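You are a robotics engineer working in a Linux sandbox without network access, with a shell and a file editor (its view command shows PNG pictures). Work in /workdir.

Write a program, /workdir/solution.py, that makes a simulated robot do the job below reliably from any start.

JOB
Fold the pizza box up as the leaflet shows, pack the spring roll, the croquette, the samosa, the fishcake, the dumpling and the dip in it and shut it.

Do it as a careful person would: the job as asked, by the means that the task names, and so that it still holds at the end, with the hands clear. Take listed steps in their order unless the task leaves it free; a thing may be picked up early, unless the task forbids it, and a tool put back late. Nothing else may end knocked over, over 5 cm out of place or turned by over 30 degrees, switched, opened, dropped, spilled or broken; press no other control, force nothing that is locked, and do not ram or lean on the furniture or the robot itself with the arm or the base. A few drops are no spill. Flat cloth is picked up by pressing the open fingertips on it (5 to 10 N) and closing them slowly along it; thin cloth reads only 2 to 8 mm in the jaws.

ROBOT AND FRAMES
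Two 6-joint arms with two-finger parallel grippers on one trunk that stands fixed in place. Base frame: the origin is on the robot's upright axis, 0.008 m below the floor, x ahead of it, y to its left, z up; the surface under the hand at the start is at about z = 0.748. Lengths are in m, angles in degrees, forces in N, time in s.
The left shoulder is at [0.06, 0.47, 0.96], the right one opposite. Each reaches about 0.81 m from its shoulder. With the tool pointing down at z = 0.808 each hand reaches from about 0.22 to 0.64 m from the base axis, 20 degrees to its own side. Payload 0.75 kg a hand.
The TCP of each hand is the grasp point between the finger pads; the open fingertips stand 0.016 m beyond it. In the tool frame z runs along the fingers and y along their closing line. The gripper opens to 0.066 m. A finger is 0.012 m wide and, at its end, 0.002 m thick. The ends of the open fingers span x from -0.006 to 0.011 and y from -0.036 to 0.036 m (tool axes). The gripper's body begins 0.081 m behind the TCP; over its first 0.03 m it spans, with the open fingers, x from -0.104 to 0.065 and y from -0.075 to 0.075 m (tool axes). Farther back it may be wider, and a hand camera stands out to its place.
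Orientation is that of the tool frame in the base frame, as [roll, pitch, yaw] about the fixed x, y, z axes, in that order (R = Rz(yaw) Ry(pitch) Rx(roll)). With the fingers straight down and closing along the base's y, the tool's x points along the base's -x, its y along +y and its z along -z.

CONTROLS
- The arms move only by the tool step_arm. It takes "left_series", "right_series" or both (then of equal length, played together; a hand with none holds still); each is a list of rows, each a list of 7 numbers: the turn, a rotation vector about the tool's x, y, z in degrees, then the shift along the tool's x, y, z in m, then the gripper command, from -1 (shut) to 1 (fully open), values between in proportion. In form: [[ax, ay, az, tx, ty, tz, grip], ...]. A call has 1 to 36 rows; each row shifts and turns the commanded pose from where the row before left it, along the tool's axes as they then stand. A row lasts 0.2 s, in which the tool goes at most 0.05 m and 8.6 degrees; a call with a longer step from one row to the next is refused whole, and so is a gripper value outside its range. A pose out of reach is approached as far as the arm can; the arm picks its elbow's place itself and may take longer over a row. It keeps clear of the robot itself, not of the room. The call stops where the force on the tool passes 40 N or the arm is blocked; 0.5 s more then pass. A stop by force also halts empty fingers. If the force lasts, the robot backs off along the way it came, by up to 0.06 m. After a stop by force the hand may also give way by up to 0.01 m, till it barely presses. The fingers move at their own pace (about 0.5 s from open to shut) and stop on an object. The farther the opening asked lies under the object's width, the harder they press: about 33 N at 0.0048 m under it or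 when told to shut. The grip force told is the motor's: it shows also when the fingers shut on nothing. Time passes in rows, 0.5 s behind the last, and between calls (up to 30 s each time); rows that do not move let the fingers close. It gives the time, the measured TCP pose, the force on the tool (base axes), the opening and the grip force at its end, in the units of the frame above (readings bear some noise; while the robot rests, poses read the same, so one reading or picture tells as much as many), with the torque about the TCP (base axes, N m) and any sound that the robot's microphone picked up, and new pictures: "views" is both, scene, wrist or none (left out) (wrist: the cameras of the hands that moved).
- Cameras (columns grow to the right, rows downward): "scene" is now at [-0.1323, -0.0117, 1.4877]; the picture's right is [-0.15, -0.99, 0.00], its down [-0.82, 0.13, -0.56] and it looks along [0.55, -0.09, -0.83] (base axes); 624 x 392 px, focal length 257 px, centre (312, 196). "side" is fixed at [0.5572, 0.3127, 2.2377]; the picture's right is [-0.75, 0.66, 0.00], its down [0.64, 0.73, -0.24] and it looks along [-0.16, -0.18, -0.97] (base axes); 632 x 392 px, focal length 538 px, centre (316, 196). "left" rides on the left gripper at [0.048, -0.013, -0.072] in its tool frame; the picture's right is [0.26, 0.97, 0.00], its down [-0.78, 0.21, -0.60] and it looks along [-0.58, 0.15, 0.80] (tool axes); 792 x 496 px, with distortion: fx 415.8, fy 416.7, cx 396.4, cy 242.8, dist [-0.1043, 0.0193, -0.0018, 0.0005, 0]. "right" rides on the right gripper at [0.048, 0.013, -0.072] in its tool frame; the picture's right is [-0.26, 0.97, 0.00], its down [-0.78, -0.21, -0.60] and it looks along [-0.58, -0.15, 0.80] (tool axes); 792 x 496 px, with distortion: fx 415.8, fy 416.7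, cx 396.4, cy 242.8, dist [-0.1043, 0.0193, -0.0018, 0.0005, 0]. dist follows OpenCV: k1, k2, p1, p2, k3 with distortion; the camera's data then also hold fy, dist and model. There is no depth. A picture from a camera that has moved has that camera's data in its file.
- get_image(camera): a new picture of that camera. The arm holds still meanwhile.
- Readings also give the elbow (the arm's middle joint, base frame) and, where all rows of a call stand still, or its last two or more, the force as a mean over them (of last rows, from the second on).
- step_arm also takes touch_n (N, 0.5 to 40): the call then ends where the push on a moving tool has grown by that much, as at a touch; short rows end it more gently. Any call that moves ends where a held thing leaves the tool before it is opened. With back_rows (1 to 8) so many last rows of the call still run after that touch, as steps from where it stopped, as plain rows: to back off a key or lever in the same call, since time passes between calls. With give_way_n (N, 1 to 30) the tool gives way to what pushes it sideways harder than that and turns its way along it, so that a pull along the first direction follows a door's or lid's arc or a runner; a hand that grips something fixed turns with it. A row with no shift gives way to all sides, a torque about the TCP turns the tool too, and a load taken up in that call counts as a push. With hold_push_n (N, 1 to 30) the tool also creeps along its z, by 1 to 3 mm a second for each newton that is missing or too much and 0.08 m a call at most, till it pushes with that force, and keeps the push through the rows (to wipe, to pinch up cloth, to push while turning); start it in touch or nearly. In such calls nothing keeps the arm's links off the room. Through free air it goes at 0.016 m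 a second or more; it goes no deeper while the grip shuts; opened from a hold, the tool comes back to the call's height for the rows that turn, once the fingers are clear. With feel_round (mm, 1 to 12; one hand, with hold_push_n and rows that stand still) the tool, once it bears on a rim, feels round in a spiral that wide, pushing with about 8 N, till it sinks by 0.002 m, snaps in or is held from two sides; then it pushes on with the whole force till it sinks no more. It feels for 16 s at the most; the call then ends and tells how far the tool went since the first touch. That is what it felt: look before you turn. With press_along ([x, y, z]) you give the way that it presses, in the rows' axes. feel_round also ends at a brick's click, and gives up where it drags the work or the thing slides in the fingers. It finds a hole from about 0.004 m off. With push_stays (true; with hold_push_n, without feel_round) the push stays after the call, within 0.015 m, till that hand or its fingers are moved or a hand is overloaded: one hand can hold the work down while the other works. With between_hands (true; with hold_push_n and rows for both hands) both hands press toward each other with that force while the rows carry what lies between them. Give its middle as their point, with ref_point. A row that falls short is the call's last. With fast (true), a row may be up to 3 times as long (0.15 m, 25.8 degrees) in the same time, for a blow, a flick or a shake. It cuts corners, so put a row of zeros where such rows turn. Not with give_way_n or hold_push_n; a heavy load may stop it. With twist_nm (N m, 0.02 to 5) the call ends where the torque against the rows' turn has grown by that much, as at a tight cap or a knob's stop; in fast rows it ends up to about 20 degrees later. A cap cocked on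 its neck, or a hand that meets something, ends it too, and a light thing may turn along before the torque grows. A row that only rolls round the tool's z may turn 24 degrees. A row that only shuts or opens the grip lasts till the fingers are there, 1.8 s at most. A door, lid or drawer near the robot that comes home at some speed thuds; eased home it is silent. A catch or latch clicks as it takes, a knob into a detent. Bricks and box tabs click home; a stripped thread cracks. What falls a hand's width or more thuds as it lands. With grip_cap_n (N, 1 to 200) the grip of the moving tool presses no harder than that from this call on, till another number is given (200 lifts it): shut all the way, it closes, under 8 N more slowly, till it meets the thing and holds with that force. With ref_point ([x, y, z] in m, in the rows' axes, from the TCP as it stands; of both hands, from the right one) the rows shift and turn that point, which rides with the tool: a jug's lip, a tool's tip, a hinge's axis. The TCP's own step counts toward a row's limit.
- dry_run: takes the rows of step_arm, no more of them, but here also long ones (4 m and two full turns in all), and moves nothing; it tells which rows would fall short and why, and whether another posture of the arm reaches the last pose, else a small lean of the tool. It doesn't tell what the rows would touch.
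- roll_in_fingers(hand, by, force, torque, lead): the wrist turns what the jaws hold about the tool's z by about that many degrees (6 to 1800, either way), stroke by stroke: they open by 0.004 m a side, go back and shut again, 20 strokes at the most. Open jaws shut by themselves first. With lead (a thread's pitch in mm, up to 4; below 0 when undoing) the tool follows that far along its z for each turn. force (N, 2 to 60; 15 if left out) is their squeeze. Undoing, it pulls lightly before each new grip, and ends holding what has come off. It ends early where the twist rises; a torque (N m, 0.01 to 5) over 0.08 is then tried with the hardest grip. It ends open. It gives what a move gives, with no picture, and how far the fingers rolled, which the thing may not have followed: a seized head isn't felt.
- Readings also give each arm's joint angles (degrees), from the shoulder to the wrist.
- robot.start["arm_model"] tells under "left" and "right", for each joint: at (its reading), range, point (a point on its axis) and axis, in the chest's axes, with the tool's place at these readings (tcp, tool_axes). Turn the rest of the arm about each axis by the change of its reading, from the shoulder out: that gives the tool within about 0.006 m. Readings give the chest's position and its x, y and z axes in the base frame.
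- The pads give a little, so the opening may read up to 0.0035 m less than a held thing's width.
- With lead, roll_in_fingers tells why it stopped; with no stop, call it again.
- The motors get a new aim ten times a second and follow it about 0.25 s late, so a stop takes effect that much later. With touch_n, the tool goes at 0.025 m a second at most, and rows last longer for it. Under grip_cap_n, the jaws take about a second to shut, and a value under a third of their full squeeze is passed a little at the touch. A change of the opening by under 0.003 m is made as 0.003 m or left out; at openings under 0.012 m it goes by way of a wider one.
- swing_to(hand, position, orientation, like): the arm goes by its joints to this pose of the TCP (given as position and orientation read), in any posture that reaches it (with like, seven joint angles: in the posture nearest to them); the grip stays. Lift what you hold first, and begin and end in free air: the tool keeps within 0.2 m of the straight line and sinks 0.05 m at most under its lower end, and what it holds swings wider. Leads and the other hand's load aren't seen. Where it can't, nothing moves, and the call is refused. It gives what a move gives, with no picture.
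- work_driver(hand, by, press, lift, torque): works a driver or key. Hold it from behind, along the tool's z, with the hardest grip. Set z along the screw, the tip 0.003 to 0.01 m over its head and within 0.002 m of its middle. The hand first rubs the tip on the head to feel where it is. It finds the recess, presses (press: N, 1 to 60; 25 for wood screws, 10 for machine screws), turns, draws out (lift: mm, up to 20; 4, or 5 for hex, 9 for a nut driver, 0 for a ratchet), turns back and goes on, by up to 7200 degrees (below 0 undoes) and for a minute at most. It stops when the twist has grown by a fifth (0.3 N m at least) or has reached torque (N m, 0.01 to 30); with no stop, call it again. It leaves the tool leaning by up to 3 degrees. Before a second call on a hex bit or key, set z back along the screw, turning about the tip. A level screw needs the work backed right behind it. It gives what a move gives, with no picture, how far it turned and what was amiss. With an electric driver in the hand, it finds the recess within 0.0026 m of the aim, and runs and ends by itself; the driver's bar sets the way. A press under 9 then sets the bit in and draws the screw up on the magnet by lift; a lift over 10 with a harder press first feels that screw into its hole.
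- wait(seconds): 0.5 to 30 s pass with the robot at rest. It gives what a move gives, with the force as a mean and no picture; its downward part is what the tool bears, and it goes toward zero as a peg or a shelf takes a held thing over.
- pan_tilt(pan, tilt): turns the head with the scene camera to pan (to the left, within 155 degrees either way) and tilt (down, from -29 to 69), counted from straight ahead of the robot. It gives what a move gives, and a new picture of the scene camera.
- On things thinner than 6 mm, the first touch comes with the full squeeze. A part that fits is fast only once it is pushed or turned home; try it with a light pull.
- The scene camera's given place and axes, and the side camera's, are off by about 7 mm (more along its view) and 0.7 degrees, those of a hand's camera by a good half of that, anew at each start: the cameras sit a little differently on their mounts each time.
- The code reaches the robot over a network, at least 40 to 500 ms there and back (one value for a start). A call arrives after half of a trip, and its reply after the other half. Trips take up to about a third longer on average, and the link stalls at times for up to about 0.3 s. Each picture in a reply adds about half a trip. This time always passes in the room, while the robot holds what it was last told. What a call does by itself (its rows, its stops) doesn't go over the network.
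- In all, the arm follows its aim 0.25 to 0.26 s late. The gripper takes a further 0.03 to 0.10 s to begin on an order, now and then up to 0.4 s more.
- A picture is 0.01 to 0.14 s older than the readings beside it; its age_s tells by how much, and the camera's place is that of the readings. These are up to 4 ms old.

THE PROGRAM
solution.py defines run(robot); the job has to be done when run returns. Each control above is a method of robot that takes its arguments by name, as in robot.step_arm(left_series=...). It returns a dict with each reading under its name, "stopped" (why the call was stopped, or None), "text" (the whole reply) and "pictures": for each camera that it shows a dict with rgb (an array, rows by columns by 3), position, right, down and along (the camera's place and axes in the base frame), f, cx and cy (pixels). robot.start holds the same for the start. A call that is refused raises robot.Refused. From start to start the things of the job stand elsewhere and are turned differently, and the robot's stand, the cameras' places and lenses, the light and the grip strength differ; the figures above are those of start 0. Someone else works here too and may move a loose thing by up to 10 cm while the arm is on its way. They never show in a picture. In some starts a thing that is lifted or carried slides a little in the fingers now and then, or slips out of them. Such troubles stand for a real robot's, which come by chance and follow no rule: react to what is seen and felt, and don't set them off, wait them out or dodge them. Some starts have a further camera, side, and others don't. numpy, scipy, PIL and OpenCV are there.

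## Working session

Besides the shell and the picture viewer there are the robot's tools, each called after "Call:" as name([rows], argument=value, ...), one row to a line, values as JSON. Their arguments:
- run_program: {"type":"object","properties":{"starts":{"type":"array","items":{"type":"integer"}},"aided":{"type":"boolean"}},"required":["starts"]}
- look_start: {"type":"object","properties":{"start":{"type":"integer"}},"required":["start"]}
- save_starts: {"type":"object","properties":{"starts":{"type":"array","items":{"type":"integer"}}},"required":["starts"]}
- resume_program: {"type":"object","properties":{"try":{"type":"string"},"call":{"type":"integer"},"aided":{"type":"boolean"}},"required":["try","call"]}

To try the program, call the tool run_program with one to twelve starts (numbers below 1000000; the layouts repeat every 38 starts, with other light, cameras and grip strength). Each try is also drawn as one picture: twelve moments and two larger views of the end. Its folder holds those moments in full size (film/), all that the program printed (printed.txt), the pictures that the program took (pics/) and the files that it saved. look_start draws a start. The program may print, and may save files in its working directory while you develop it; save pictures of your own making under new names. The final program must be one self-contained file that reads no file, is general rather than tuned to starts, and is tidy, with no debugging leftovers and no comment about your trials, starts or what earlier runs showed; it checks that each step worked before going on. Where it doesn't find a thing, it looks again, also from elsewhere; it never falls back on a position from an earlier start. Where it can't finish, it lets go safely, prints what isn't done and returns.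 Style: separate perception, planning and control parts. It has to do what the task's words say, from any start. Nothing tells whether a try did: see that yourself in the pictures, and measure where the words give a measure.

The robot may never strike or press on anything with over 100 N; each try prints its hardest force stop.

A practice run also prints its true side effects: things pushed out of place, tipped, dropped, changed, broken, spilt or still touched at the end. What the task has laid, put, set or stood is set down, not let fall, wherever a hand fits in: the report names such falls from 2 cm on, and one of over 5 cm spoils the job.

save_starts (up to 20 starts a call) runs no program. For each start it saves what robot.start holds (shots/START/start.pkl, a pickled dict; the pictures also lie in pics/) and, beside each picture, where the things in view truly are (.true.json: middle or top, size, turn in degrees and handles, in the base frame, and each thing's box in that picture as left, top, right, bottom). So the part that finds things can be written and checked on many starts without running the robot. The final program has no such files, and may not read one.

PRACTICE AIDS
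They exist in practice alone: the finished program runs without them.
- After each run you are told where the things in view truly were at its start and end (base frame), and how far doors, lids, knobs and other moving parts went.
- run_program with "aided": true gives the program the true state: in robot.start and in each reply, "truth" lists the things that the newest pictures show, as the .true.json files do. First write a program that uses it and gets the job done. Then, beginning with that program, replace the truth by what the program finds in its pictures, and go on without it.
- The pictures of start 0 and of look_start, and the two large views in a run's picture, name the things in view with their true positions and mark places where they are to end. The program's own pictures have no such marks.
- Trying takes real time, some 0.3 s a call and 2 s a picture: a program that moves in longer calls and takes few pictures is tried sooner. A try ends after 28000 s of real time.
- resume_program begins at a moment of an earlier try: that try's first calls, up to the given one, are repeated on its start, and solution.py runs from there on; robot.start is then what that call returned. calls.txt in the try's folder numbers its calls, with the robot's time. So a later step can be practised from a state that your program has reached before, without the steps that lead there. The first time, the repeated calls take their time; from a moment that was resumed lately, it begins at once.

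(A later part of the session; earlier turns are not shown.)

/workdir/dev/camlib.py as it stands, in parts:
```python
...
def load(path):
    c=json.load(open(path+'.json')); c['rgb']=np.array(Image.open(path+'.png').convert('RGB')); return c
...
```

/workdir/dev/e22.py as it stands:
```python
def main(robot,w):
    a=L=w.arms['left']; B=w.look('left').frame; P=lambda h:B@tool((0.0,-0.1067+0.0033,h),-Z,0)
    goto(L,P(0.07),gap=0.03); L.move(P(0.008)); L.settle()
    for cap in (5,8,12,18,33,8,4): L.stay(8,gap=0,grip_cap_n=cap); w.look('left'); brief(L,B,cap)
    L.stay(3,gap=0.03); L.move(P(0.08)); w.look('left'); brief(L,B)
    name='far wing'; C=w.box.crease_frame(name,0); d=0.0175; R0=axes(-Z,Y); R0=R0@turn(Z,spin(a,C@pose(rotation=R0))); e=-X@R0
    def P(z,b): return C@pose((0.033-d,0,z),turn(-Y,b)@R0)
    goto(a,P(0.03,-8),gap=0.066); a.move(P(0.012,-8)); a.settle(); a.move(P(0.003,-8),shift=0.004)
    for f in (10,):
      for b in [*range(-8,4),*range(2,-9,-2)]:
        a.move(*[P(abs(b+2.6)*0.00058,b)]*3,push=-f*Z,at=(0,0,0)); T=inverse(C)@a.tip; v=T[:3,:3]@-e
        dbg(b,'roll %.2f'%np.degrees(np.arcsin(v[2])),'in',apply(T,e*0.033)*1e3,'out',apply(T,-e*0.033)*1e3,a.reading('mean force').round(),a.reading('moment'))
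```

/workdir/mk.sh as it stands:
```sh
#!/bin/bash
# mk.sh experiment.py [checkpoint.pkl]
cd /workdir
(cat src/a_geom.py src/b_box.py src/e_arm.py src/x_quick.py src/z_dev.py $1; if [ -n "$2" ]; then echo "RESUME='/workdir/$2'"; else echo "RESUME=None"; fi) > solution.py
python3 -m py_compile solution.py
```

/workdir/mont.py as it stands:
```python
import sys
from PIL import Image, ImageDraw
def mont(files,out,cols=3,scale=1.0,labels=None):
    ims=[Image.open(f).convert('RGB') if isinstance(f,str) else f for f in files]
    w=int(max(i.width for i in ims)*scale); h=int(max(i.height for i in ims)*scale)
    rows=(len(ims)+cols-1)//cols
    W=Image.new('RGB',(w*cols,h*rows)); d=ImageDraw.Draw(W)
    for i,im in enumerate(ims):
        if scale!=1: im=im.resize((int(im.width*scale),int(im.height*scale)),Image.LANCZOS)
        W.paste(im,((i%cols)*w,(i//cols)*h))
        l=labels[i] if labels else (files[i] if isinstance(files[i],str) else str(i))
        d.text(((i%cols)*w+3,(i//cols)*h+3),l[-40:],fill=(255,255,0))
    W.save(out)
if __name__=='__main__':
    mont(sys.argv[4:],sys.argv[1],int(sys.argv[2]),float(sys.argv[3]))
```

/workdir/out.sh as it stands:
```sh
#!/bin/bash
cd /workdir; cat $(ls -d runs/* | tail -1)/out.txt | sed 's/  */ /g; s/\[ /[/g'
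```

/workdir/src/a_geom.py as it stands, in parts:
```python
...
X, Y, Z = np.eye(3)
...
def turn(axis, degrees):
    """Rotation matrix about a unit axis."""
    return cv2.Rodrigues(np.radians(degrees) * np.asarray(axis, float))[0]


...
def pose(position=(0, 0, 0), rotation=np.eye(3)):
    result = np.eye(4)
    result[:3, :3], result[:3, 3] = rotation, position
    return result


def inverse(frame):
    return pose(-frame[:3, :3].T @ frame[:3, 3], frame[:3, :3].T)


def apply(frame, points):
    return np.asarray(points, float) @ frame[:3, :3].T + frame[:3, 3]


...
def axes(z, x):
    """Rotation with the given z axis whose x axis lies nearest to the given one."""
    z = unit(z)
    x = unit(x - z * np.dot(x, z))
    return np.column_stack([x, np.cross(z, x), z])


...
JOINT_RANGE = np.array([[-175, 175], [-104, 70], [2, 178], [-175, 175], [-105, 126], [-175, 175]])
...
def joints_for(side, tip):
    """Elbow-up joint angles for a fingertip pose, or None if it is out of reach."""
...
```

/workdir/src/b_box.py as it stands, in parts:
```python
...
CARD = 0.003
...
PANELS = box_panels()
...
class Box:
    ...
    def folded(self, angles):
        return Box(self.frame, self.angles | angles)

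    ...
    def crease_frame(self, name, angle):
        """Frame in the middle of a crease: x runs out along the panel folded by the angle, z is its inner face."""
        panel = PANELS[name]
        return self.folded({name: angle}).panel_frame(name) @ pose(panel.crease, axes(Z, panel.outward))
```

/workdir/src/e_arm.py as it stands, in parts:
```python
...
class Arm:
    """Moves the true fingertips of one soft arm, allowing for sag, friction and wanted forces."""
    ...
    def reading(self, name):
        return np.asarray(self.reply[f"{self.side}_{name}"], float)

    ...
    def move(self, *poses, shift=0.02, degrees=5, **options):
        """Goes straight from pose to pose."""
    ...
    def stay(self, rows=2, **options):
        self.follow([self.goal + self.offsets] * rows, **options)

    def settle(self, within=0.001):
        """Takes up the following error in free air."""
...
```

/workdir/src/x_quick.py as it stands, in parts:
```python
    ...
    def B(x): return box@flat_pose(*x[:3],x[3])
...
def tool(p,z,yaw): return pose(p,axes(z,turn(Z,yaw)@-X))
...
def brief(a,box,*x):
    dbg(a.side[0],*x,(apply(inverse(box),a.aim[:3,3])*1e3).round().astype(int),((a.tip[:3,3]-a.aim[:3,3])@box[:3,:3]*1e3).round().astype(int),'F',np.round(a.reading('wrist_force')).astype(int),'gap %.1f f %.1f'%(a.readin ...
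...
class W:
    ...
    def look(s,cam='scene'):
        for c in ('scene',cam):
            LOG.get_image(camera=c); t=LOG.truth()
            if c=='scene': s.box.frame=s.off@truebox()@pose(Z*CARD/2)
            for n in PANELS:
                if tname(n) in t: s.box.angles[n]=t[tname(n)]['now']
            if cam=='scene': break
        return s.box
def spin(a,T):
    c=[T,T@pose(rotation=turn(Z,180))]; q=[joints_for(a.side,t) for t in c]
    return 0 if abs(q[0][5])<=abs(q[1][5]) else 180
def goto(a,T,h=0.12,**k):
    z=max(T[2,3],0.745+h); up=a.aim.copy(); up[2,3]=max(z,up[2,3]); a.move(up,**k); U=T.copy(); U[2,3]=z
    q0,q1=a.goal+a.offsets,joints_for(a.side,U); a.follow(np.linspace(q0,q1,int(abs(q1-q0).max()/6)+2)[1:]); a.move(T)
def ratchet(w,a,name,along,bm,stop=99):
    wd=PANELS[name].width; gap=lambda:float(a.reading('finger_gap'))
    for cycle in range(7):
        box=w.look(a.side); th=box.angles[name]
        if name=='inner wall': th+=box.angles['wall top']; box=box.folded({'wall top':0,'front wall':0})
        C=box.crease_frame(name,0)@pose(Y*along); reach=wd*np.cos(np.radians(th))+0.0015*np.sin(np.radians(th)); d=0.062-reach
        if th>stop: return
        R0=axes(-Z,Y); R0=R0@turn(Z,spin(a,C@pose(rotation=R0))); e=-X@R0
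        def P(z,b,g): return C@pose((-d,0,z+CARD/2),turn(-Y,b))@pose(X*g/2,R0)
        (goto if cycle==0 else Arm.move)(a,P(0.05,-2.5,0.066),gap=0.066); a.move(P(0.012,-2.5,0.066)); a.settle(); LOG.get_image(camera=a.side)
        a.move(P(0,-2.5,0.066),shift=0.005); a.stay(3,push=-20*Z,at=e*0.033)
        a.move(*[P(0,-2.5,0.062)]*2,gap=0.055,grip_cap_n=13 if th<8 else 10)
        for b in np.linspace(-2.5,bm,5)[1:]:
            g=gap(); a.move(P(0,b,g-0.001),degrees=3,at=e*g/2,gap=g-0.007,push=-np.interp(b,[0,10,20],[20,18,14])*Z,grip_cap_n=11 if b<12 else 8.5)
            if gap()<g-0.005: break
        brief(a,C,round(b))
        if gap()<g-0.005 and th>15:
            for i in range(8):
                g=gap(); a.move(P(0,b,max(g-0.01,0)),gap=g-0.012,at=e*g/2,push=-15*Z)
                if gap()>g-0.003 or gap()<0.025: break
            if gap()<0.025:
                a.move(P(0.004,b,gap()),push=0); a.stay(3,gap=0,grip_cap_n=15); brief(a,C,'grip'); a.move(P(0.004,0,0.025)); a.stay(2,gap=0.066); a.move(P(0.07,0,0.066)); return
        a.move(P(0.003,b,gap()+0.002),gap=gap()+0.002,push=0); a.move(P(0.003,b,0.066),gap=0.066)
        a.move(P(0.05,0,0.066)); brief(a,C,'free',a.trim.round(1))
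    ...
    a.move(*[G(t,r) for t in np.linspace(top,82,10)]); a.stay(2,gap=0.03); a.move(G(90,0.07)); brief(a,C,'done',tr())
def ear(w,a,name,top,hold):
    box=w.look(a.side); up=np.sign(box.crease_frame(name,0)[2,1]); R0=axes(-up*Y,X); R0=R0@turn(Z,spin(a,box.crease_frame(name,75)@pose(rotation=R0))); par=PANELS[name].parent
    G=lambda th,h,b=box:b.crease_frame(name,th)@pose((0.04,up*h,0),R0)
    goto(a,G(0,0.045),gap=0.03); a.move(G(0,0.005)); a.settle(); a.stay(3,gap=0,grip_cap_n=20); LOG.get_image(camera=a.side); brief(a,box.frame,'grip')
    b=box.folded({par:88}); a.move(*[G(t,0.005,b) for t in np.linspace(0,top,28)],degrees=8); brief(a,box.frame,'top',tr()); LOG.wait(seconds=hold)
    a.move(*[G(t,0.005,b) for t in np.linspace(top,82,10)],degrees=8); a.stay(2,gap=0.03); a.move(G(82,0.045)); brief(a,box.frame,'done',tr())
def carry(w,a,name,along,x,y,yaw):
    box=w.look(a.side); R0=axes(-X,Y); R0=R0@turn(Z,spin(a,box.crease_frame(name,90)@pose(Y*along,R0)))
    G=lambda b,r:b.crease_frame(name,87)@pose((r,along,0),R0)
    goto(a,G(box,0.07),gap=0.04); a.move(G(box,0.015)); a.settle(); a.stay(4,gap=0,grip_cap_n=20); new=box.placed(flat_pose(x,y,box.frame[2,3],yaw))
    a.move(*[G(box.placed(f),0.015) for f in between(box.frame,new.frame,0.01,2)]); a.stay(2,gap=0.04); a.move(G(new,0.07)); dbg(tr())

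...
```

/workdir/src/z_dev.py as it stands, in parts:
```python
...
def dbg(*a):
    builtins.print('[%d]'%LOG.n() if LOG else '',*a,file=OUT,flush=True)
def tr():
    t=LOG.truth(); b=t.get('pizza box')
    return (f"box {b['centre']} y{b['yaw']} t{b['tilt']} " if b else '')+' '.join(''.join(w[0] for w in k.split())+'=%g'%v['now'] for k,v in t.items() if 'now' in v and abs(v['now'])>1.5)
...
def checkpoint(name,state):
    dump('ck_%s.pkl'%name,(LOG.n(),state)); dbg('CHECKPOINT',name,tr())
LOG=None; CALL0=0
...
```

```bash
cd /workdir; ./out.sh | sed -E 's/ (lfe|rfe|lbe|rbe)=[0-9.]+//g; s/([0-9]\.[0-9][0-9])[0-9]+/\1/g'
```

```text
[560] l 5 [0 -103 8] [0 -1 3] F [-1 2 0] gap 8.9 f 7.2 0 fw=89.9 iw=109.5 wt=70.6 rs=88.4 ls=88.4
[563] l 8 [0 -103 8] [0 -1 3] F [-1 1 0] gap 8.9 f 7.2 0 fw=89.9 iw=109.4 wt=70.6 rs=88.4 ls=88.4
[566] l 12 [0 -103 8] [1 0 3] F [0 1 0] gap 8.6 f 12.2 0 fw=89.9 iw=109.4 wt=70.7 rs=88.4 ls=88.4
[569] l 18 [0 -103 8] [2 -2 3] F [3 -3 0] gap 8.4 f 16.3 0 fw=89.9 iw=108.7 wt=71.4 rs=88.4 ls=88.4
[572] l 33 [0 -103 8] [1 -2 3] F [1 -2 -1] gap 8.2 f 33.3 0 fw=89.9 iw=108.9 wt=71.3 rs=88.4 ls=88.4
[575] l 8 [0 -103 8] [1 -2 3] F [1 -1 0] gap 8.9 f 9.0 0 fw=89.9 iw=108.7 wt=71.4 rs=88.4 ls=88.4
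[578] l 4 [0 -103 8] [2 -2 3] F [3 -3 0] gap 9.1 f 4.1 0 fw=89.9 iw=108.3 wt=71.8 rs=88.4 ls=88.4
[582] l [0 -103 80] [0 2 3] F [0 2 -3] gap 30.0 f 0.0 0 wt=69.7 iw=108.6 fw=89.8 ls=88.4 rs=88.4
[592] EXC [('main', 540), ('reading', 230)] KeyError('left_mean force')
```

```bash
cd /workdir; sed -i "s/a.reading('mean force')/a.reading('wrist_force')/" dev/e22.py; python3 - <<'E'
s=open('/workdir/dev/e22.py').read().split('\n')
s[1:5]=['''    a=L=w.arms['left']; R=w.arms['right']; B=w.look('left').frame; P=lambda h:B@tool((0.07,-0.1067+0.0033,h),-Z,0)
    V=B@tool((0.056,-0.085,0.03),-Z,-90); goto(L,V,gap=0.066); w.look('left'); dbg('view')
    goto(L,P(0.07),gap=0.03); L.move(P(0.008)); L.settle(); L.stay(8,gap=0,grip_cap_n=8)
    Q=lambda h:B@pose((-0.065,-0.1067+0.006,h),turn(X,40)@axes(-Z,-X)); goto(R,Q(0.065),gap=0); R.settle(); R.move(Q(0.054))
    for f in (5,12,20): R.stay(3,push=-f*Z,at=(0,0,0)); w.look('right'); brief(R,B,f)
    R.stay(2,push=0); R.move(Q(0.07)@pose(-Z*0.1)); L.stay(3,gap=0.03); L.move(P(0.08)); goto(L,V,gap=0.066); w.look('left'); brief(L,B)''']
open('/workdir/dev/e22.py','w').write('\n'.join(s))
E
./mk.sh dev/e22.py runs/031_start8/ck_seat.pkl
```

```text
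(no output)
```

Call:
resume_program(try="031_start8", call=549, aided=true)

```text
start 8: the program ran to its end; ended at 805 s after 69 calls; force stops 0; side effects: none; picture: runs/033_start8/film.png
truly, at the start (base frame, m): pizza box middle [0.416, 0.12, 0.745], turned -4.0 degrees; spring roll middle [0.392, -0.221, 0.765], turned -85.0 degrees; pizza box inside top [0.416, 0.122, 0.746], turned -4.0 degrees; croquette middle [0.461, -0.26, 0.766], turned -94.0 degrees; samosa middle [0.474, -0.174, 0.763], turned -79.0 degrees; fishcake middle [0.541, -0.264, 0.762], turned -89.0 degrees; dumpling middle [0.554, -0.179, 0.766], turned -97.0 degrees; dip middle [0.625, -0.218, 0.769], turned -74.0 degrees; pizza box left front ear middle [0.28, -0.002, 0.745], turned to -0.0 degrees (shut 90.0, open 0.0); pizza box left side middle [0.289, 0.13, 0.745], turned to 0.0 degrees (shut 90.0, open 0.0); pizza box front wall middle [0.406, -0.012, 0.745], turned to -0.0 degrees (shut 90.0, open 0.0); chopping board middle [0.51, -0.219, 0.748], turned -89.0 degrees; pizza box wall top middle [0.404, -0.04, 0.745], turned to -0.0 degrees (shut 90.0, open 0.0); pizza box inner wall middle [0.402, -0.069, 0.745], turned to 0.0 degrees (shut 90.0, open 0.0); pizza box left back ear middle [0.3, 0.261, 0.745], turned to 0.0 degrees (shut 90.0, open 0.0); pizza box right front ear middle [0.533, -0.022, 0.745], turned to -0.0 degrees (shut 90.0, open 0.0)
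truly, at the end (base frame, m): pizza box middle [0.377, 0.249, 0.745], turned 1.0 degrees; spring roll middle [0.392, -0.221, 0.765], turned -85.0 degrees; pizza box inside top [0.377, 0.251, 0.746], turned 1.0 degrees; croquette middle [0.461, -0.26, 0.766], turned -94.0 degrees; samosa middle [0.474, -0.174, 0.763], turned -79.0 degrees; fishcake middle [0.541, -0.264, 0.762], turned -89.0 degrees; dumpling middle [0.554, -0.179, 0.766], turned -97.0 degrees; dip middle [0.625, -0.218, 0.769], turned -74.0 degrees; pizza box right lid wing middle [0.49, 0.514, 0.745], turned to 0.4 degrees (shut 90.0, open 0.0); pizza box lid middle [0.372, 0.508, 0.745], turned to 0.0 degrees (shut 90.0, open 0.0); pizza box wall top middle [0.378, 0.145, 0.797], turned to 69.7 degrees (shut 90.0, open 0.0); pizza box left front ear middle [0.305, 0.144, 0.771], turned to 89.6 degrees (shut 90.0, open 0.0); pizza box lid flap middle [0.37, 0.631, 0.745], turned to 0.0 degrees (shut 90.0, open 0.0); pizza box front wall middle [0.378, 0.142, 0.77], turned to 89.8 degrees (shut 90.0, open 0.0); pizza box inner wall middle [0.378, 0.149, 0.773], turned to 108.2 degrees (shut 90.0, open 0.0); pizza box right back ear middle [0.449, 0.36, 0.771], turned to 75.3 degrees (shut 90.0, open 0.0)
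truly, parts that move: pizza box left front ear turns from 90 (shut) to 0 (open) degrees: -0 at the start, -0 to 89.6 on the way, 89.6 at the end; pizza box left side turns from 90 (shut) to 0 (open) degrees: 0 at the start, 0 to 88.3 on the way, 88.3 at the end; pizza box front wall turns from 90 (shut) to 0 (open) degrees: -0 at the start, -0 to 89.9 on the way, 89.8 at the end; pizza box wall top turns from 90 (shut) to 0 (open) degrees: -0 at the start, -0 to 70 on the way, 69.7 at the end; pizza box inner wall turns from 90 (shut) to 0 (open) degrees: 0 at the start, 0 to 109.2 on the way, 108.2 at the end; pizza box left back ear turns from 90 (shut) to 0 (open) degrees: 0 at the start, 0 to 71 on the way, 71 at the end; pizza box right front ear turns from 90 (shut) to 0 (open) degrees: -0 at the start, -0 to 89.6 on the way, 89.6 at the end; pizza box right side turns from 90 (shut) to 0 (open) degrees: 88.3 at the start, 88.3 to 88.3 on the way, 88.3 at the end
```

```bash
cd /workdir; ./out.sh | sed -E 's/ (lfe|rfe|lbe|rbe)=[0-9.]+//g; s/([0-9]\.[0-9][0-9])[0-9]+/\1/g'; ls runs/033_start8/*.jpg
```

```text
[556] view
[576] r 5 [-65 -101 54] [-3 2 -2] F [-2 -5 10] gap 0.0 f 6.2 0 wt=69.5 iw=109 fw=89.9 rs=88.3 ls=88.3
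[579] r 12 [-65 -101 54] [-3 2 -2] F [-2 -2 16] gap 0.0 f 6.6 0 wt=69.5 iw=109 fw=89.9 rs=88.3 ls=88.3
[582] r 20 [-65 -101 54] [-3 3 -2] F [2 3 24] gap 0.0 f 6.7 0 wt=69.5 iw=109 fw=89.9 rs=88.3 ls=88.3
[591] l [56 -85 30] [0 1 -1] F [0 -1 2] gap 66.0 f 0.1 0 wt=69.4 iw=109.2 fw=89.8 rs=88.3 ls=88.3
[601] -8 roll -7.82 in [-15.46 -0.00 6.63] out [49.92 0.44 -2.34] [-2. -1. 9.] [-0.05 -0.28 0.06]
[602] -7 roll -6.61 in [-15.69 -0.06 5.23] out [49.86 0.43 -2.36] [6. 0. 5.] [-0.02 -0.21 0.08]
[603] -6 roll -6.01 in [-15.78 0.03 4.43] out [49.85 0.37 -2.47] [6. 1. 6.] [0.01 -0.27 0.08]
[604] -5 roll -4.79 in [-15.93 0.23 2.81] out [49.83 0.42 -2.69] [5. 0. 6.] [-0.03 -0.26 0.11]
[605] -4 roll -3.89 in [-16.00 0.12 1.88] out [49.84 0.32 -2.59] [6. -0. 7.] [0. -0.29 0.07]
[606] -3 roll -2.88 in [-15.67 0.33 0.67 ] out [50.23 0.40 -2.63] [5. 1. 8.] [-0.05 0.12 0.07]
[607] -2 roll -1.88 in [-15.59 0.28 0.70] out [50.36 0.46 -1.46] [5. -0. 9.] [-0.13 0.39 0.02]
[608] -1 roll -1.28 in [-15.93 0.32 0.72] out [50.05 0.50 -0.75] [6. 0. 9.] [-0.03 0.41 0.03]
[609] 0 roll -0.18 in [-15.93 0.31 0.69] out [50.06 0.42 0.49 ] [6. -1. 8.] [-0.04 0.32 0.07]
[610] 1 roll 1.03 in [-15.89 0.28 0.63] out [50.09 0.36 1.81] [6. 1. 9.] [-0.07 0.4 0.05]
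[611] 2 roll 1.83 in [-15.85 0.28 0.66] out [50.10 0.34 2.76] [5. 1. 11.] [-0.06 0.43 0.05]
[612] 3 roll 3.14 in [-16.17 0.40 0.85 ] out [49.72 0.49 4.47 ] [5. 0. 9.] [-0.01 0.39 0.03]
[613] 2 roll 1.92 in [-16.91 0.65 0.92] out [49.04 0.62 3.13] [-1. -0. 11.] [-0.12 0.23 -0.01]
[614] 0 roll -0.17 in [-16.74 0.67 0.88 ] out [49.25 0.87 0.69] [-2. -0. 13.] [-0.04 0.26 -0.11]
[615] -2 roll -1.99 in [-16.50 0.59 0.76] out [49.45 0.82 -1.52] [-3. -1. 13.] [-0.12 0.33 -0.04]
[616] -4 roll -3.91 in [-16.27 0.68 1.90] out [49.57 0.84 -2.59] [-4. 1. 14.] [-0.09 -0.37 -0.09]
[617] -6 roll -6.02 in [-16.05 0.65 4.55] out [49.58 0.84 -2.37] [-6. 0. 13.] [-0.07 -0.47 -0.1 ]
[618] -8 roll -7.84 in [-15.72 0.76 6.76] out [49.65 0.79 -2.23] [-6. -1. 13.] [-0.14 -0.5 -0.15]
runs/033_start8/c0000_left.jpg
runs/033_start8/c0550_scene.jpg
runs/033_start8/c0551_left.jpg
runs/033_start8/c0555_scene.jpg
runs/033_start8/c0556_left.jpg
runs/033_start8/c0575_scene.jpg
runs/033_start8/c0576_right.jpg
runs/033_start8/c0578_scene.jpg
runs/033_start8/c0579_right.jpg
runs/033_start8/c0581_scene.jpg
runs/033_start8/c0582_right.jpg
runs/033_start8/c0590_scene.jpg
runs/033_start8/c0591_left.jpg
```

```bash
cd /workdir; python3 mont.py /tmp/m.png 2 0.9 runs/033_start8/c0556_left.jpg runs/033_start8/c0591_left.jpg
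```

```text
(no output)
```

View /tmp/m.png

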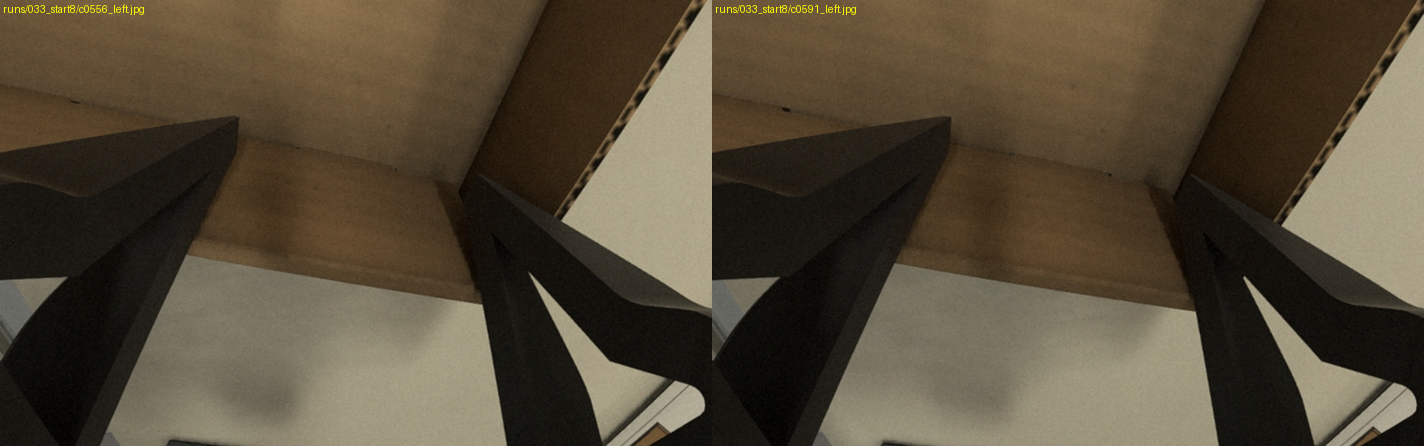

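```bash
cd /workdir; python3 - <<'E'
import cv2,numpy as np,glob
a=cv2.imread('runs/033_start8/c0591_left.jpg')[80:260,20:560].astype(float)
a=np.clip((a-20)*2.2,0,255).astype(np.uint8)
cv2.imwrite('/tmp/m.png',cv2.resize(a,None,fx=2.6,fy=2.6,interpolation=cv2.INTER_CUBIC))
E
ls runs/003_start0 runs/004_start8 | head -60
```

```text
runs/003_start0:
calls.txt
film
film.png
pics
printed.txt
solution.py

runs/004_start8:
calls.txt
film
film.png
log.pkl
pics
printed.txt
solution.py
```

View /tmp/m.png

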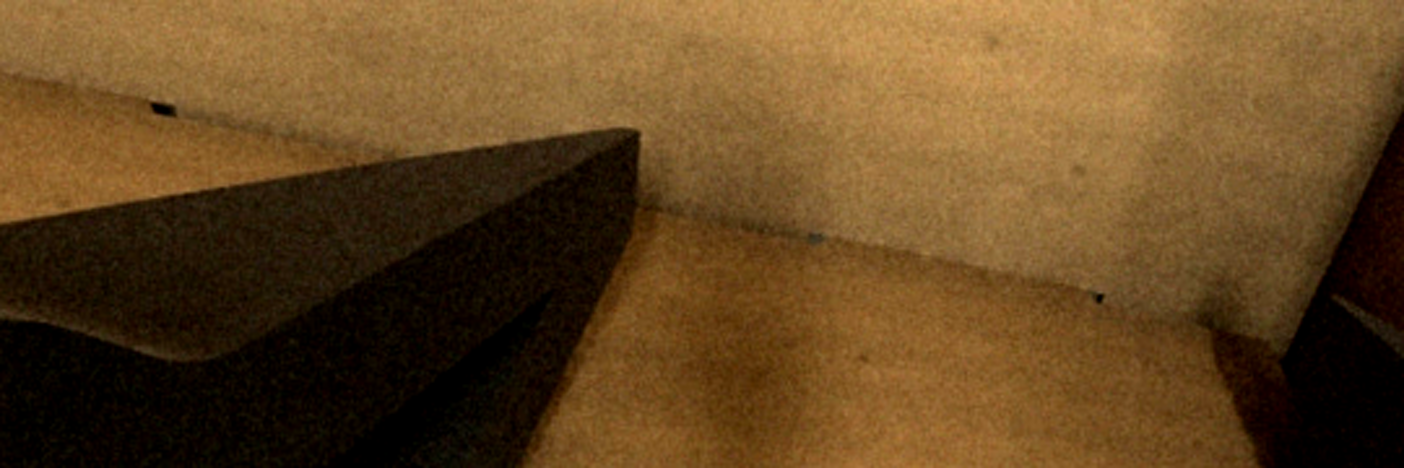

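```bash
cd /workdir; python3 - <<'E'
import pickle
for d,idx in(('033_start8',None),('029_start8',(60,63))):
  L=pickle.load(open(f'runs/{d}/log.pkl','rb'))
  for i,(n,k,r) in enumerate(L):
    if n=='get_image' and k['camera']!='scene' and (i in idx if idx else i in(2,42)):
        for t in r['truth']:
            if any(w in t['name'] for w in('inner','wall top','front wall')) or t['name']=='pizza box': print(d,i,{a:b for a,b in t.items() if a not in('box','moves','axis','shut_open')})
E
python3 - <<'E'
import json,glob,numpy as np
o=[]
for f in glob.glob('/workdir/shots/*/pics/000_scene.true.json'):
    T={t['name']:t for t in json.load(open(f))['things']}
    if 'pizza box inner wall' in T and 'pizza box' in T:
        t=T['pizza box inner wall'];b=T['pizza box']; o.append([np.linalg.norm(np.subtract(t['centre'],t['pivot'])),t['pivot'][2]-b['foot_top_z'][0],t['centre'][2]-b['foot_top_z'][0],b['foot_top_z'][1]-b['foot_top_z'][0],*b['size']])
print(np.mean(o,0),np.std(o,0))
E
```

```text
033_start8 2 {'name': 'pizza box', 'centre': [0.378, 0.249, 0.745], 'size': [0.203, 0.213, 0.003], 'yaw': 0.0, 'tilt': 0, 'foot_top_z': [0.743, 0.746]}
033_start8 2 {'name': 'pizza box wall top', 'centre': [0.379, 0.146, 0.797], 'pivot': [0.379, 0.143, 0.796], 'now': 70.0}
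033_start8 2 {'name': 'pizza box inner wall', 'centre': [0.379, 0.15, 0.773], 'handles': [[0.379, 0.151, 0.756]], 'pivot': [0.379, 0.149, 0.798], 'now': 107.8}
033_start8 2 {'name': 'pizza box front wall', 'centre': [0.379, 0.143, 0.77], 'pivot': [0.379, 0.143, 0.745], 'now': 89.7}
033_start8 42 {'name': 'pizza box', 'centre': [0.377, 0.249, 0.745], 'size': [0.203, 0.213, 0.003], 'yaw': 1.0, 'tilt': 0, 'foot_top_z': [0.743, 0.746]}
033_start8 42 {'name': 'pizza box wall top', 'centre': [0.379, 0.145, 0.797], 'pivot': [0.379, 0.142, 0.796], 'now': 69.4}
033_start8 42 {'name': 'pizza box inner wall', 'centre': [0.379, 0.149, 0.773], 'handles': [[0.378, 0.15, 0.756]], 'pivot': [0.379, 0.148, 0.798], 'now': 109.2}
033_start8 42 {'name': 'pizza box front wall', 'centre': [0.379, 0.142, 0.77], 'pivot': [0.379, 0.142, 0.745], 'now': 89.8}
029_start8 60 {'name': 'pizza box', 'centre': [0.377, 0.25, 0.747], 'size': [0.203, 0.213, 0.003], 'yaw': 0.0, 'tilt': 1, 'foot_top_z': [0.743, 0.75]}
029_start8 60 {'name': 'pizza box front wall', 'centre': [0.378, 0.143, 0.774], 'pivot': [0.378, 0.143, 0.749], 'now': 89.3}
029_start8 60 {'name': 'pizza box inner wall', 'centre': [0.378, 0.159, 0.775], 'handles': [[0.378, 0.165, 0.759]], 'pivot': [0.378, 0.15, 0.799], 'now': 61.8}
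029_start8 60 {'name': 'pizza box wall top', 'centre': [0.378, 0.147, 0.799], 'pivot': [0.378, 0.143, 0.8], 'now': 96.9}
029_start8 63 {'name': 'pizza box', 'centre': [0.379, 0.248, 0.747], 'size': [0.203, 0.213, 0.003], 'yaw': 1.0, 'tilt': 1, 'foot_top_z': [0.743, 0.75]}
029_start8 63 {'name': 'pizza box inner wall', 'centre': [0.38, 0.156, 0.776], 'handles': [[0.38, 0.162, 0.759]], 'pivot': [0.38, 0.148, 0.799], 'now': 64.8}
029_start8 63 {'name': 'pizza box front wall', 'centre': [0.38, 0.141, 0.775], 'pivot': [0.38, 0.141, 0.749], 'now': 88.8}
029_start8 63 {'name': 'pizza box wall top', 'centre': [0.38, 0.145, 0.8], 'pivot': [0.38, 0.141, 0.8], 'now': 95.4}
[0.02508549 0.001525   0.001525   0.003      0.203      0.213
 0.003     ] [4.39486511e-04 4.99374609e-04 4.99374609e-04 0.00000000e+00
 1.11022302e-16 0.00000000e+00 1.73472348e-18]
```

```bash
cd /workdir; cat > dev/e23.py <<'E'
def main(robot,w):
    a=L=w.arms['left']; R=w.arms['right']; B=w.look('left').frame; P=lambda h:B@tool((0.07,-0.1067+0.0033,h),-Z,0)
    V=B@tool((0.056,-0.05,0.012),(0,-.6,-1),-90)
    goto(L,P(0.07),gap=0.03); L.move(P(0.006)); L.settle(); L.stay(8,gap=0,grip_cap_n=200)
    Q=lambda h:B@pose((-0.065,-0.1067+0.004,h),turn(X,40)@axes(-Z,-X)); goto(R,Q(0.065),gap=0); R.settle(); R.move(Q(0.054))
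    for f,c in ((5,33),(12,33),(20,33),(20,15),(20,6)): L.stay(5,grip_cap_n=c); R.stay(3,push=-f*Z,at=(0,0,0)); w.look('right'); brief(R,B,f,c)
    R.stay(2,push=0); R.move(Q(0.07)@pose(-Z*0.1)); L.stay(3,gap=0.03); L.move(P(0.08)); goto(L,V,gap=0.066); w.look('left'); brief(L,B)
E
./mk.sh dev/e23.py runs/031_start8/ck_seat.pkl
```

```text
(no output)
```

Call:
resume_program(try="031_start8", call=549, aided=true)

```text
start 8: the program ran to its end; ended at 770 s after 48 calls; force stops 0; side effects: pizza box right side is still touched; picture: runs/034_start8/film.png
truly, at the start (base frame, m): pizza box middle [0.416, 0.12, 0.745], turned -4.0 degrees; spring roll middle [0.392, -0.221, 0.765], turned -85.0 degrees; pizza box inside top [0.416, 0.122, 0.746], turned -4.0 degrees; croquette middle [0.461, -0.26, 0.766], turned -94.0 degrees; samosa middle [0.474, -0.174, 0.763], turned -79.0 degrees; fishcake middle [0.541, -0.264, 0.762], turned -89.0 degrees; dumpling middle [0.554, -0.179, 0.766], turned -97.0 degrees; dip middle [0.625, -0.218, 0.769], turned -74.0 degrees; pizza box left front ear middle [0.28, -0.002, 0.745], turned to -0.0 degrees (shut 90.0, open 0.0); pizza box left side middle [0.289, 0.13, 0.745], turned to 0.0 degrees (shut 90.0, open 0.0); pizza box front wall middle [0.406, -0.012, 0.745], turned to -0.0 degrees (shut 90.0, open 0.0); chopping board middle [0.51, -0.219, 0.748], turned -89.0 degrees; pizza box wall top middle [0.404, -0.04, 0.745], turned to -0.0 degrees (shut 90.0, open 0.0); pizza box inner wall middle [0.402, -0.069, 0.745], turned to 0.0 degrees (shut 90.0, open 0.0); pizza box left back ear middle [0.3, 0.261, 0.745], turned to 0.0 degrees (shut 90.0, open 0.0); pizza box right front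 ear middle [0.533, -0.022, 0.745], turned to -0.0 degrees (shut 90.0, open 0.0)
truly, at the end (base frame, m): pizza box middle [0.391, 0.25, 0.745], turned 1.0 degrees; spring roll middle [0.392, -0.221, 0.765], turned -85.0 degrees; pizza box inside top [0.391, 0.252, 0.746], turned 1.0 degrees; croquette middle [0.461, -0.26, 0.766], turned -94.0 degrees; samosa middle [0.474, -0.174, 0.763], turned -79.0 degrees; fishcake middle [0.541, -0.264, 0.762], turned -89.0 degrees; dumpling middle [0.554, -0.179, 0.766], turned -97.0 degrees; dip middle [0.625, -0.218, 0.769], turned -74.0 degrees; pizza box right front ear middle [0.465, 0.147, 0.771], turned to 89.7 degrees (shut 90.0, open 0.0); pizza box right side middle [0.493, 0.251, 0.77], turned to 88.6 degrees (shut 90.0, open 0.0); pizza box inner wall middle [0.392, 0.15, 0.772], turned to 99.1 degrees (shut 90.0, open 0.0); pizza box front wall middle [0.392, 0.143, 0.77], turned to 89.5 degrees (shut 90.0, open 0.0); pizza box wall top middle [0.392, 0.146, 0.796], turned to 80.0 degrees (shut 90.0, open 0.0); pizza box left front ear middle [0.319, 0.146, 0.771], turned to 89.6 degrees (shut 90.0, open 0.0); pizza box left side middle [0.289, 0.249, 0.77], turned to 88.8 degrees (shut 90.0, open 0.0); pizza box right back ear middle [0.464, 0.361, 0.771], turned to 75.4 degrees (shut 90.0, open 0.0)
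truly, parts that move: pizza box left front ear turns from 90 (shut) to 0 (open) degrees: -0 at the start, -0 to 89.8 on the way, 89.6 at the end; pizza box left side turns from 90 (shut) to 0 (open) degrees: 0 at the start, 0 to 88.8 on the way, 88.8 at the end; pizza box front wall turns from 90 (shut) to 0 (open) degrees: -0 at the start, -0 to 90.3 on the way, 89.5 at the end; pizza box wall top turns from 90 (shut) to 0 (open) degrees: -0 at the start, -0 to 80.3 on the way, 80 at the end; pizza box inner wall turns from 90 (shut) to 0 (open) degrees: 0 at the start, 0 to 109.7 on the way, 99.1 at the end; pizza box left back ear turns from 90 (shut) to 0 (open) degrees: 0 at the start, 0 to 71.1 on the way, 71.1 at the end; pizza box right front ear turns from 90 (shut) to 0 (open) degrees: -0 at the start, -0 to 89.8 on the way, 89.7 at the end; pizza box right side turns from 90 (shut) to 0 (open) degrees: 88.3 at the start, 88.3 to 88.8 on the way, 88.6 at the end
```

```bash
cd /workdir; ./out.sh | sed -E 's/ (lfe|rfe|lbe|rbe)=[0-9.]+//g; s/([0-9]\.[0-9][0-9])[0-9]+/\1/g'; cp $(ls runs/034_start8/*left.jpg | tail -1) /tmp/m.jpg
```

```text
[572] r 5 33 [-65 -103 54] [3 1 0] F [-4 -7 10] gap 0.0 f 9.0 0 wt=70.4 iw=109.7 fw=90 rs=88.4 ls=88.4
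[576] r 12 33 [-65 -103 54] [3 2 0] F [-3 -5 18] gap 0.0 f 9.2 0 wt=70.5 iw=109.7 fw=90.1 rs=88.4 ls=88.4
[580] r 20 33 [-65 -103 54] [3 2 0] F [1 0 27] gap 0.0 f 8.9 0 wt=70.7 iw=109.4 fw=90.3 rs=88.4 ls=88.4
[584] r 20 15 [-65 -103 54] [3 2 -1] F [2 2 24] gap 0.0 f 9.3 0 wt=74.2 iw=106 fw=90.2 rs=88.6 ls=88.6
[585] NOTE heard click, click
[588] r 20 6 [-65 -103 54] [4 2 -1] F [1 2 24] gap 0.0 f 9.5 0 wt=80.3 fw=89.9 iw=100.1 rs=88.8 ls=88.8
[597] l [56 -50 12] [1 1 1] F [0 0 2] gap 66.0 f 0.1 0 rs=88.6 iw=99.1 fw=89.5 wt=80 ls=88.8
```

View /tmp/m.jpg

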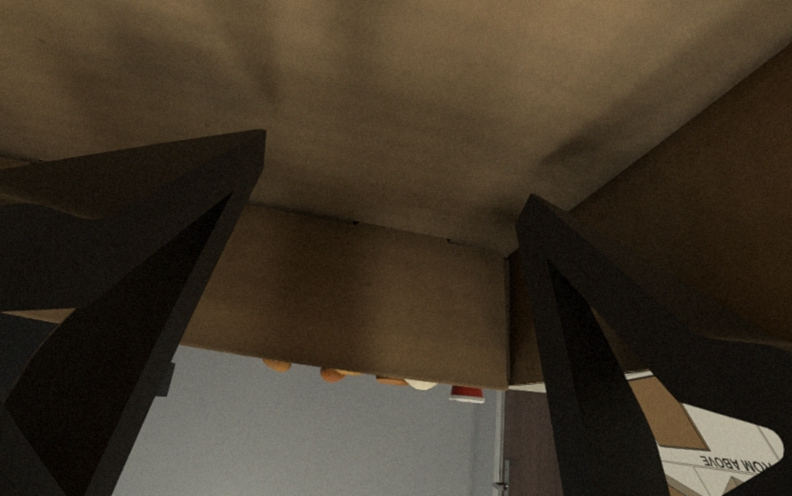

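```bash
cd /workdir; python3 - <<'E'
s=open('src/x_quick.py').read()
i=s.index("def ratchet("); j=s.index("def ear(")
s=s[:i]+'''def margin(a,poses):
    m=99
    for T in poses:
        q=joints_for(a.side,T)
        if q is None: return -99
        m=min(m,(q-JOINT_RANGE[:,0]).min(),(JOINT_RANGE[:,1]-q).min(),q[4]-10,q[2]-15)
    return m
def ratchet(w,a,name,along,bm,stop=99):
    wd=PANELS[name].width; gap=lambda:float(a.reading('finger_gap'))
    for cycle in range(7):
        box=w.look(a.side); th=box.angles[name]
        if name=='inner wall': th+=box.angles['wall top']; box=box.folded({'wall top':0,'front wall':0})
        C=box.crease_frame(name,0)@pose(Y*along); reach=wd*np.cos(np.radians(th))+0.0015*np.sin(np.radians(th)); d=0.062-reach
        if th<20: d=min(d,0.012)
        if th>stop: return
        R0=axes(-Z,Y); R0=R0@turn(Z,spin(a,C@pose(rotation=R0))); e=-X@R0; z0=CARD/2; g0=min(0.066,d+reach+0.005)
        def P(z,b,g): return C@pose((-d,0,z+z0),turn(-Y,b))@pose(X*g/2,R0)
        tips=lambda:apply(inverse(C)@a.tip,[e*gap()/2,-e*gap()/2])[:,2]
        (goto if cycle==0 else Arm.move)(a,P(0.05,-2.5,g0),gap=g0); b0=-6.5 if th<5 else -1; a.move(P(0.012,b0,g0)); a.settle(0.0015)
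        if th<5:
            a.move(P(0.004,b0,g0),shift=0.005); a.stay(3,push=-10*Z,at=-e*g0/2); zt=tips()[1]
            a.move(*[P(0,0,g0)]*3,degrees=3,push=-17*Z,at=e*g0/2); z0=tips()[0]; b0=0
            for i in range(4):
                h=tips()[1]-zt
                if 0.0002<h<0.0008: break
                b0-=np.degrees((h-0.0005)/g0); a.move(*[P(0,b0,g0)]*3)
            dbg('level',i,round(b0,1),(np.array([zt,z0,*tips()])*1e3).round(1))
        else: a.move(P(0,b0,g0),shift=0.005); a.stay(3,push=-17*Z,at=e*g0/2)
        a.move(*[P(0,b0,g0-0.005)]*3,gap=g0-0.013,grip_cap_n=10); g1=gap()
        for b in np.linspace(b0,bm,5)[1:]:
            g=gap(); a.move(P(0,b,g-0.001),degrees=3,at=e*g/2,gap=g-0.007,push=-np.interp(b,[10,20],[17,14])*Z,grip_cap_n=10 if b<12 else 8.5)
            if gap()<g-0.005: break
        brief(a,C,round(b),round((g0-g1)*1e3,1))
        if gap()<g-0.005 and th>15:
            for i in range(8):
                g=gap(); a.move(P(0,b,max(g-0.01,0)),gap=g-0.012,at=e*g/2,push=-15*Z)
                if gap()>g-0.003 or gap()<0.025: break
            if gap()<0.025:
                a.move(P(0.004,b,gap()),push=0); a.stay(3,gap=0,grip_cap_n=15); brief(a,C,'grip'); a.move(P(0.004,0,0.025)); a.stay(2,gap=0.066); a.move(P(0.07,0,0.066)); return
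        a.move(P(0.003,b,gap()+0.002),gap=gap()+0.002,push=0); a.move(P(0.003,b,0.066),gap=0.066)
        a.move(P(0.05,0,0.066))
def overfold(w,a,name,along,top,hold):
    box=w.look(a.side); wd=PANELS[name].width
    G=lambda th,r,R=None:box.crease_frame(name,th)@pose((r,along,0),R0 if R is None else R)
    R0=max(((min(margin(a,[G(t,0.02,R) for t in range(75,top+1,5)]),12)-abs(p)/20,R) for p in(0,20,-20) for R in[turn(Z,p)@axes(-X,Y),turn(Z,p)@axes(-X,-Y)]),key=lambda v:v[0])[1]
    th=box.angles[name]; C=box.crease_frame(name,90); out=wd*np.cos(np.radians(th))/2; S=lambda r:C@pose((r,along,-out),R0)
    goto(a,S(0.07),gap=0.066); a.move(S(0.008)); a.move(G(90,0.008),gap=0,grip_cap_n=15,shift=0.004); a.stay(5); brief(a,C,'grip')
    a.move(G(125,0.008),degrees=4); a.move(G(80,0.008)); a.stay(2,gap=0.02); r=wd-0.02
    a.move(G(75,r),shift=0.006); a.stay(3,gap=0,grip_cap_n=25); brief(a,C,'regrip')
    a.move(*[G(t,r) for t in np.linspace(75,top,14)]); brief(a,C,'top'); LOG.wait(seconds=hold)
    a.move(*[G(t,r) for t in np.linspace(top,82,10)]); a.stay(2,gap=0.03); a.move(G(90,0.07)); brief(a,C,'done',tr()[:34])
'''+s[j:]
open('src/x_quick.py','w').write(s)
E
cat > dev/e24.py <<'E'
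def main(robot,w):
    a=L=w.arms['left']; R=w.arms['right']; B=w.look('left').frame; P=lambda h:B@tool((0.07,-0.1067+0.0033,h),-Z,0)
    goto(L,P(0.07),gap=0.03); L.move(P(0.006)); L.settle(); L.stay(8,gap=0,grip_cap_n=200)
    Q=lambda h:B@pose((-0.065,-0.1067+0.005,h),turn(X,40)@axes(-Z,-X)); goto(R,Q(0.065),gap=0); R.settle(); R.move(Q(0.054))
    for f,c in ((5,6),(10,6),(15,6),(20,6),(20,0),(25,0)): L.stay(5,grip_cap_n=c or 5,gap=0 if c else 0.02); R.stay(3,push=-f*Z,at=(0,0,0)); w.look('right'); brief(R,B,f,c)
    R.stay(2,push=0); R.move(Q(0.07)@pose(-Z*0.1)); L.stay(3,gap=0.03); L.move(P(0.08)); goto(R,tool((0.3,-0.3,1.0),-Z,0))
    carry(w,L,'near side',0.0,0.39,0.12,8); checkpoint('seat',w)
    for n,al in(('far wing',0.0),('near wing',0.0),('lid flap',0.0)):
        ratchet(w,L,n,al,35); overfold(w,L,n,al,140,5); checkpoint(n.replace(' ',''),w)
E
./mk.sh dev/e24.py runs/031_start8/ck_seat.pkl
```

```text
(no output)
```

Call:
resume_program(try="031_start8", call=549, aided=true)

```text
start 8: the program ran to its end; ended at 945 s after 187 calls; force stops 0; side effects: none; picture: runs/035_start8/film.png
truly, at the start (base frame, m): pizza box middle [0.416, 0.12, 0.745], turned -4.0 degrees; spring roll middle [0.392, -0.221, 0.765], turned -85.0 degrees; pizza box inside top [0.416, 0.122, 0.746], turned -4.0 degrees; croquette middle [0.461, -0.26, 0.766], turned -94.0 degrees; samosa middle [0.474, -0.174, 0.763], turned -79.0 degrees; fishcake middle [0.541, -0.264, 0.762], turned -89.0 degrees; dumpling middle [0.554, -0.179, 0.766], turned -97.0 degrees; dip middle [0.625, -0.218, 0.769], turned -74.0 degrees; pizza box left front ear middle [0.28, -0.002, 0.745], turned to -0.0 degrees (shut 90.0, open 0.0); pizza box left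 side middle [0.289, 0.13, 0.745], turned to 0.0 degrees (shut 90.0, open 0.0); pizza box front wall middle [0.406, -0.012, 0.745], turned to -0.0 degrees (shut 90.0, open 0.0); chopping board middle [0.51, -0.219, 0.748], turned -89.0 degrees; pizza box wall top middle [0.404, -0.04, 0.745], turned to -0.0 degrees (shut 90.0, open 0.0); pizza box inner wall middle [0.402, -0.069, 0.745], turned to 0.0 degrees (shut 90.0, open 0.0); pizza box left back ear middle [0.3, 0.261, 0.745], turned to 0.0 degrees (shut 90.0, open 0.0); pizza box right front ear middle [0.533, -0.022, 0.745], turned to -0.0 degrees (shut 90.0, open 0.0)
truly, at the end (base frame, m): pizza box middle [0.388, 0.122, 0.745], turned 9.0 degrees; spring roll middle [0.392, -0.221, 0.765], turned -85.0 degrees; pizza box inside top [0.388, 0.124, 0.746], turned 9.0 degrees; croquette middle [0.461, -0.26, 0.766], turned -94.0 degrees; samosa middle [0.474, -0.174, 0.763], turned -79.0 degrees; fishcake middle [0.541, -0.264, 0.762], turned -89.0 degrees; dumpling middle [0.554, -0.179, 0.766], turned -97.0 degrees; dip middle [0.625, -0.218, 0.769], turned -74.0 degrees; pizza box left lid wing middle [0.23, 0.362, 0.745], turned to 0.2 degrees (shut 90.0, open 0.0); pizza box lid middle [0.346, 0.378, 0.745], turned to 0.0 degrees (shut 90.0, open 0.0); pizza box left back ear middle [0.296, 0.221, 0.771], turned to 71.1 degrees (shut 90.0, open 0.0); pizza box lid flap middle [0.326, 0.499, 0.745], turned to 0.1 degrees (shut 90.0, open 0.0); pizza box back wall middle [0.366, 0.253, 0.745], turned to -0.0 degrees (shut 90.0, open 0.0); pizza box right lid wing middle [0.461, 0.4, 0.745], turned to 0.1 degrees (shut 90.0, open 0.0); pizza box right back ear middle [0.443, 0.243, 0.771], turned to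 75.3 degrees (shut 90.0, open 0.0); pizza box left side middle [0.287, 0.106, 0.77], turned to 88.9 degrees (shut 90.0, open 0.0)
truly, parts that move: pizza box left front ear turns from 90 (shut) to 0 (open) degrees: -0 at the start, -0 to 90 on the way, 89.6 at the end; pizza box left side turns from 90 (shut) to 0 (open) degrees: 0 at the start, 0 to 88.9 on the way, 88.9 at the end; pizza box front wall turns from 90 (shut) to 0 (open) degrees: -0 at the start, -0 to 90 on the way, 89.5 at the end; pizza box wall top turns from 90 (shut) to 0 (open) degrees: -0 at the start, -0 to 84.6 on the way, 84.6 at the end; pizza box inner wall turns from 90 (shut) to 0 (open) degrees: 0 at the start, 0 to 109.7 on the way, 94.5 at the end; pizza box left back ear turns from 90 (shut) to 0 (open) degrees: 0 at the start, 0 to 71.1 on the way, 71.1 at the end; pizza box right front ear turns from 90 (shut) to 0 (open) degrees: -0 at the start, -0 to 90 on the way, 89.6 at the end; pizza box right side turns from 90 (shut) to 0 (open) degrees: 88.3 at the start, 88.3 to 88.9 on the way, 88.9 at the end
```

```bash
cd /workdir; ./out.sh | sed -E 's/ (lfe|rfe|lbe|rbe|ls|rs|fw)=[0-9.]+//g'
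```

```text
[569] r 5 6 [-65 -102 54] [-1 0 0] F [-2 -5 8] gap 0.0 f 8.6 0 wt=71.9 iw=108.2
[573] r 10 6 [-65 -102 54] [0 0 -1] F [-2 -6 15] gap 0.0 f 9.0 0 wt=80.2 iw=100.2
[577] r 15 6 [-65 -102 54] [0 0 -1] F [-2 -4 19] gap 0.0 f 8.5 0 wt=80.3 iw=100.1
[581] r 20 6 [-65 -102 54] [0 0 -2] F [2 1 25] gap 0.0 f 9.1 0 wt=80.5 iw=99.9
[585] r 20 0 [-65 -102 54] [0 0 -2] F [2 3 23] gap 0.0 f 8.5 0 wt=83 iw=96.2
[589] r 25 0 [-65 -102 54] [-1 0 -2] F [0 -1 27] gap 0.0 f 8.4 0 wt=84.4 iw=94.8
[610] box [0.389, 0.124, 0.745] y8.0 t0 wt=84.6 iw=94.5
[610] CHECKPOINT seat box [0.389, 0.124, 0.745] y8.0 t0 wt=84.6 iw=94.5
[622] level 2 -2.9 [-2. 1. 1.1 -1.4]
[625] l 16 6.8 [14 0 8] [-1 0 -1] F [1 0 18] gap 45.6 f 0.1 0
[636] level 1 -2.7 [-1.6 1.3 1.3 -0.9]
[638] l 7 5.8 [15 0 4] [-1 1 0] F [-1 2 23] gap 50.2 f 0.0 0
[649] level 1 -2.6 [-1.5 1.4 1.5 -0.8]
[651] l 7 6.3 [15 0 5] [-1 2 0] F [0 0 20] gap 49.4 f 0.1 0
[665] level 1 -2.7 [-1.8 1.5 1.4 -1.1]
[667] l 7 4.1 [16 0 5] [-3 1 -1] F [0 2 22] gap 50.9 f 0.1 0
[679] level 1 -2.7 [-1.7 1.5 1.5 -1.1]
[682] l 16 5.8 [14 0 9] [-1 1 -1] F [-1 0 22] gap 49.4 f 0.0 0
[693] level 1 -2.6 [-1.7 1.2 1.6 -1. ]
[696] l 16 7.0 [13 0 8] [0 2 -1] F [0 0 18] gap 44.6 f 0.0 0
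[708] level 1 -2.7 [-1.7 1.5 1.5 -1.2]
[710] l 7 4.9 [16 0 5] [-2 -1 -1] F [0 2 22] gap 51.4 f 0.1 0
[721] l grip [8 0 0] [0 -1 -1] F [5 -1 -3] gap 0.0 f 18.8 0
[726] l regrip [24 0 -6] [-1 -1 -1] F [-3 1 1] gap 0.0 f 3.7 0
[727] l top [16 0 19] [-1 -4 -2] F [2 -1 2] gap 0.0 f 3.4 0
[731] l done box [0.388, 0.122, 0.745] y9.0 t0 [70 0 0] [-1 -2 -1] F [6 -1 -2] gap 30.0 f 0.1 0
[731] CHECKPOINT farwing box [0.388, 0.122, 0.745] y9.0 t0
[736] NOTE left hand out of reach, approached as far as the arm can row 4 (row 4: the arm would meet the robot's body; short by 0.011 m and 0.0 degrees)
[736] EXC [('main', 555), ('ratchet', 431), ('goto', 412), ('move', 311), ('follow', 294)] Setback("the left arm was held up: row 4 (row 4: the arm would meet the robot's body; short by 0.011 m and 0.0 degrees)")
```

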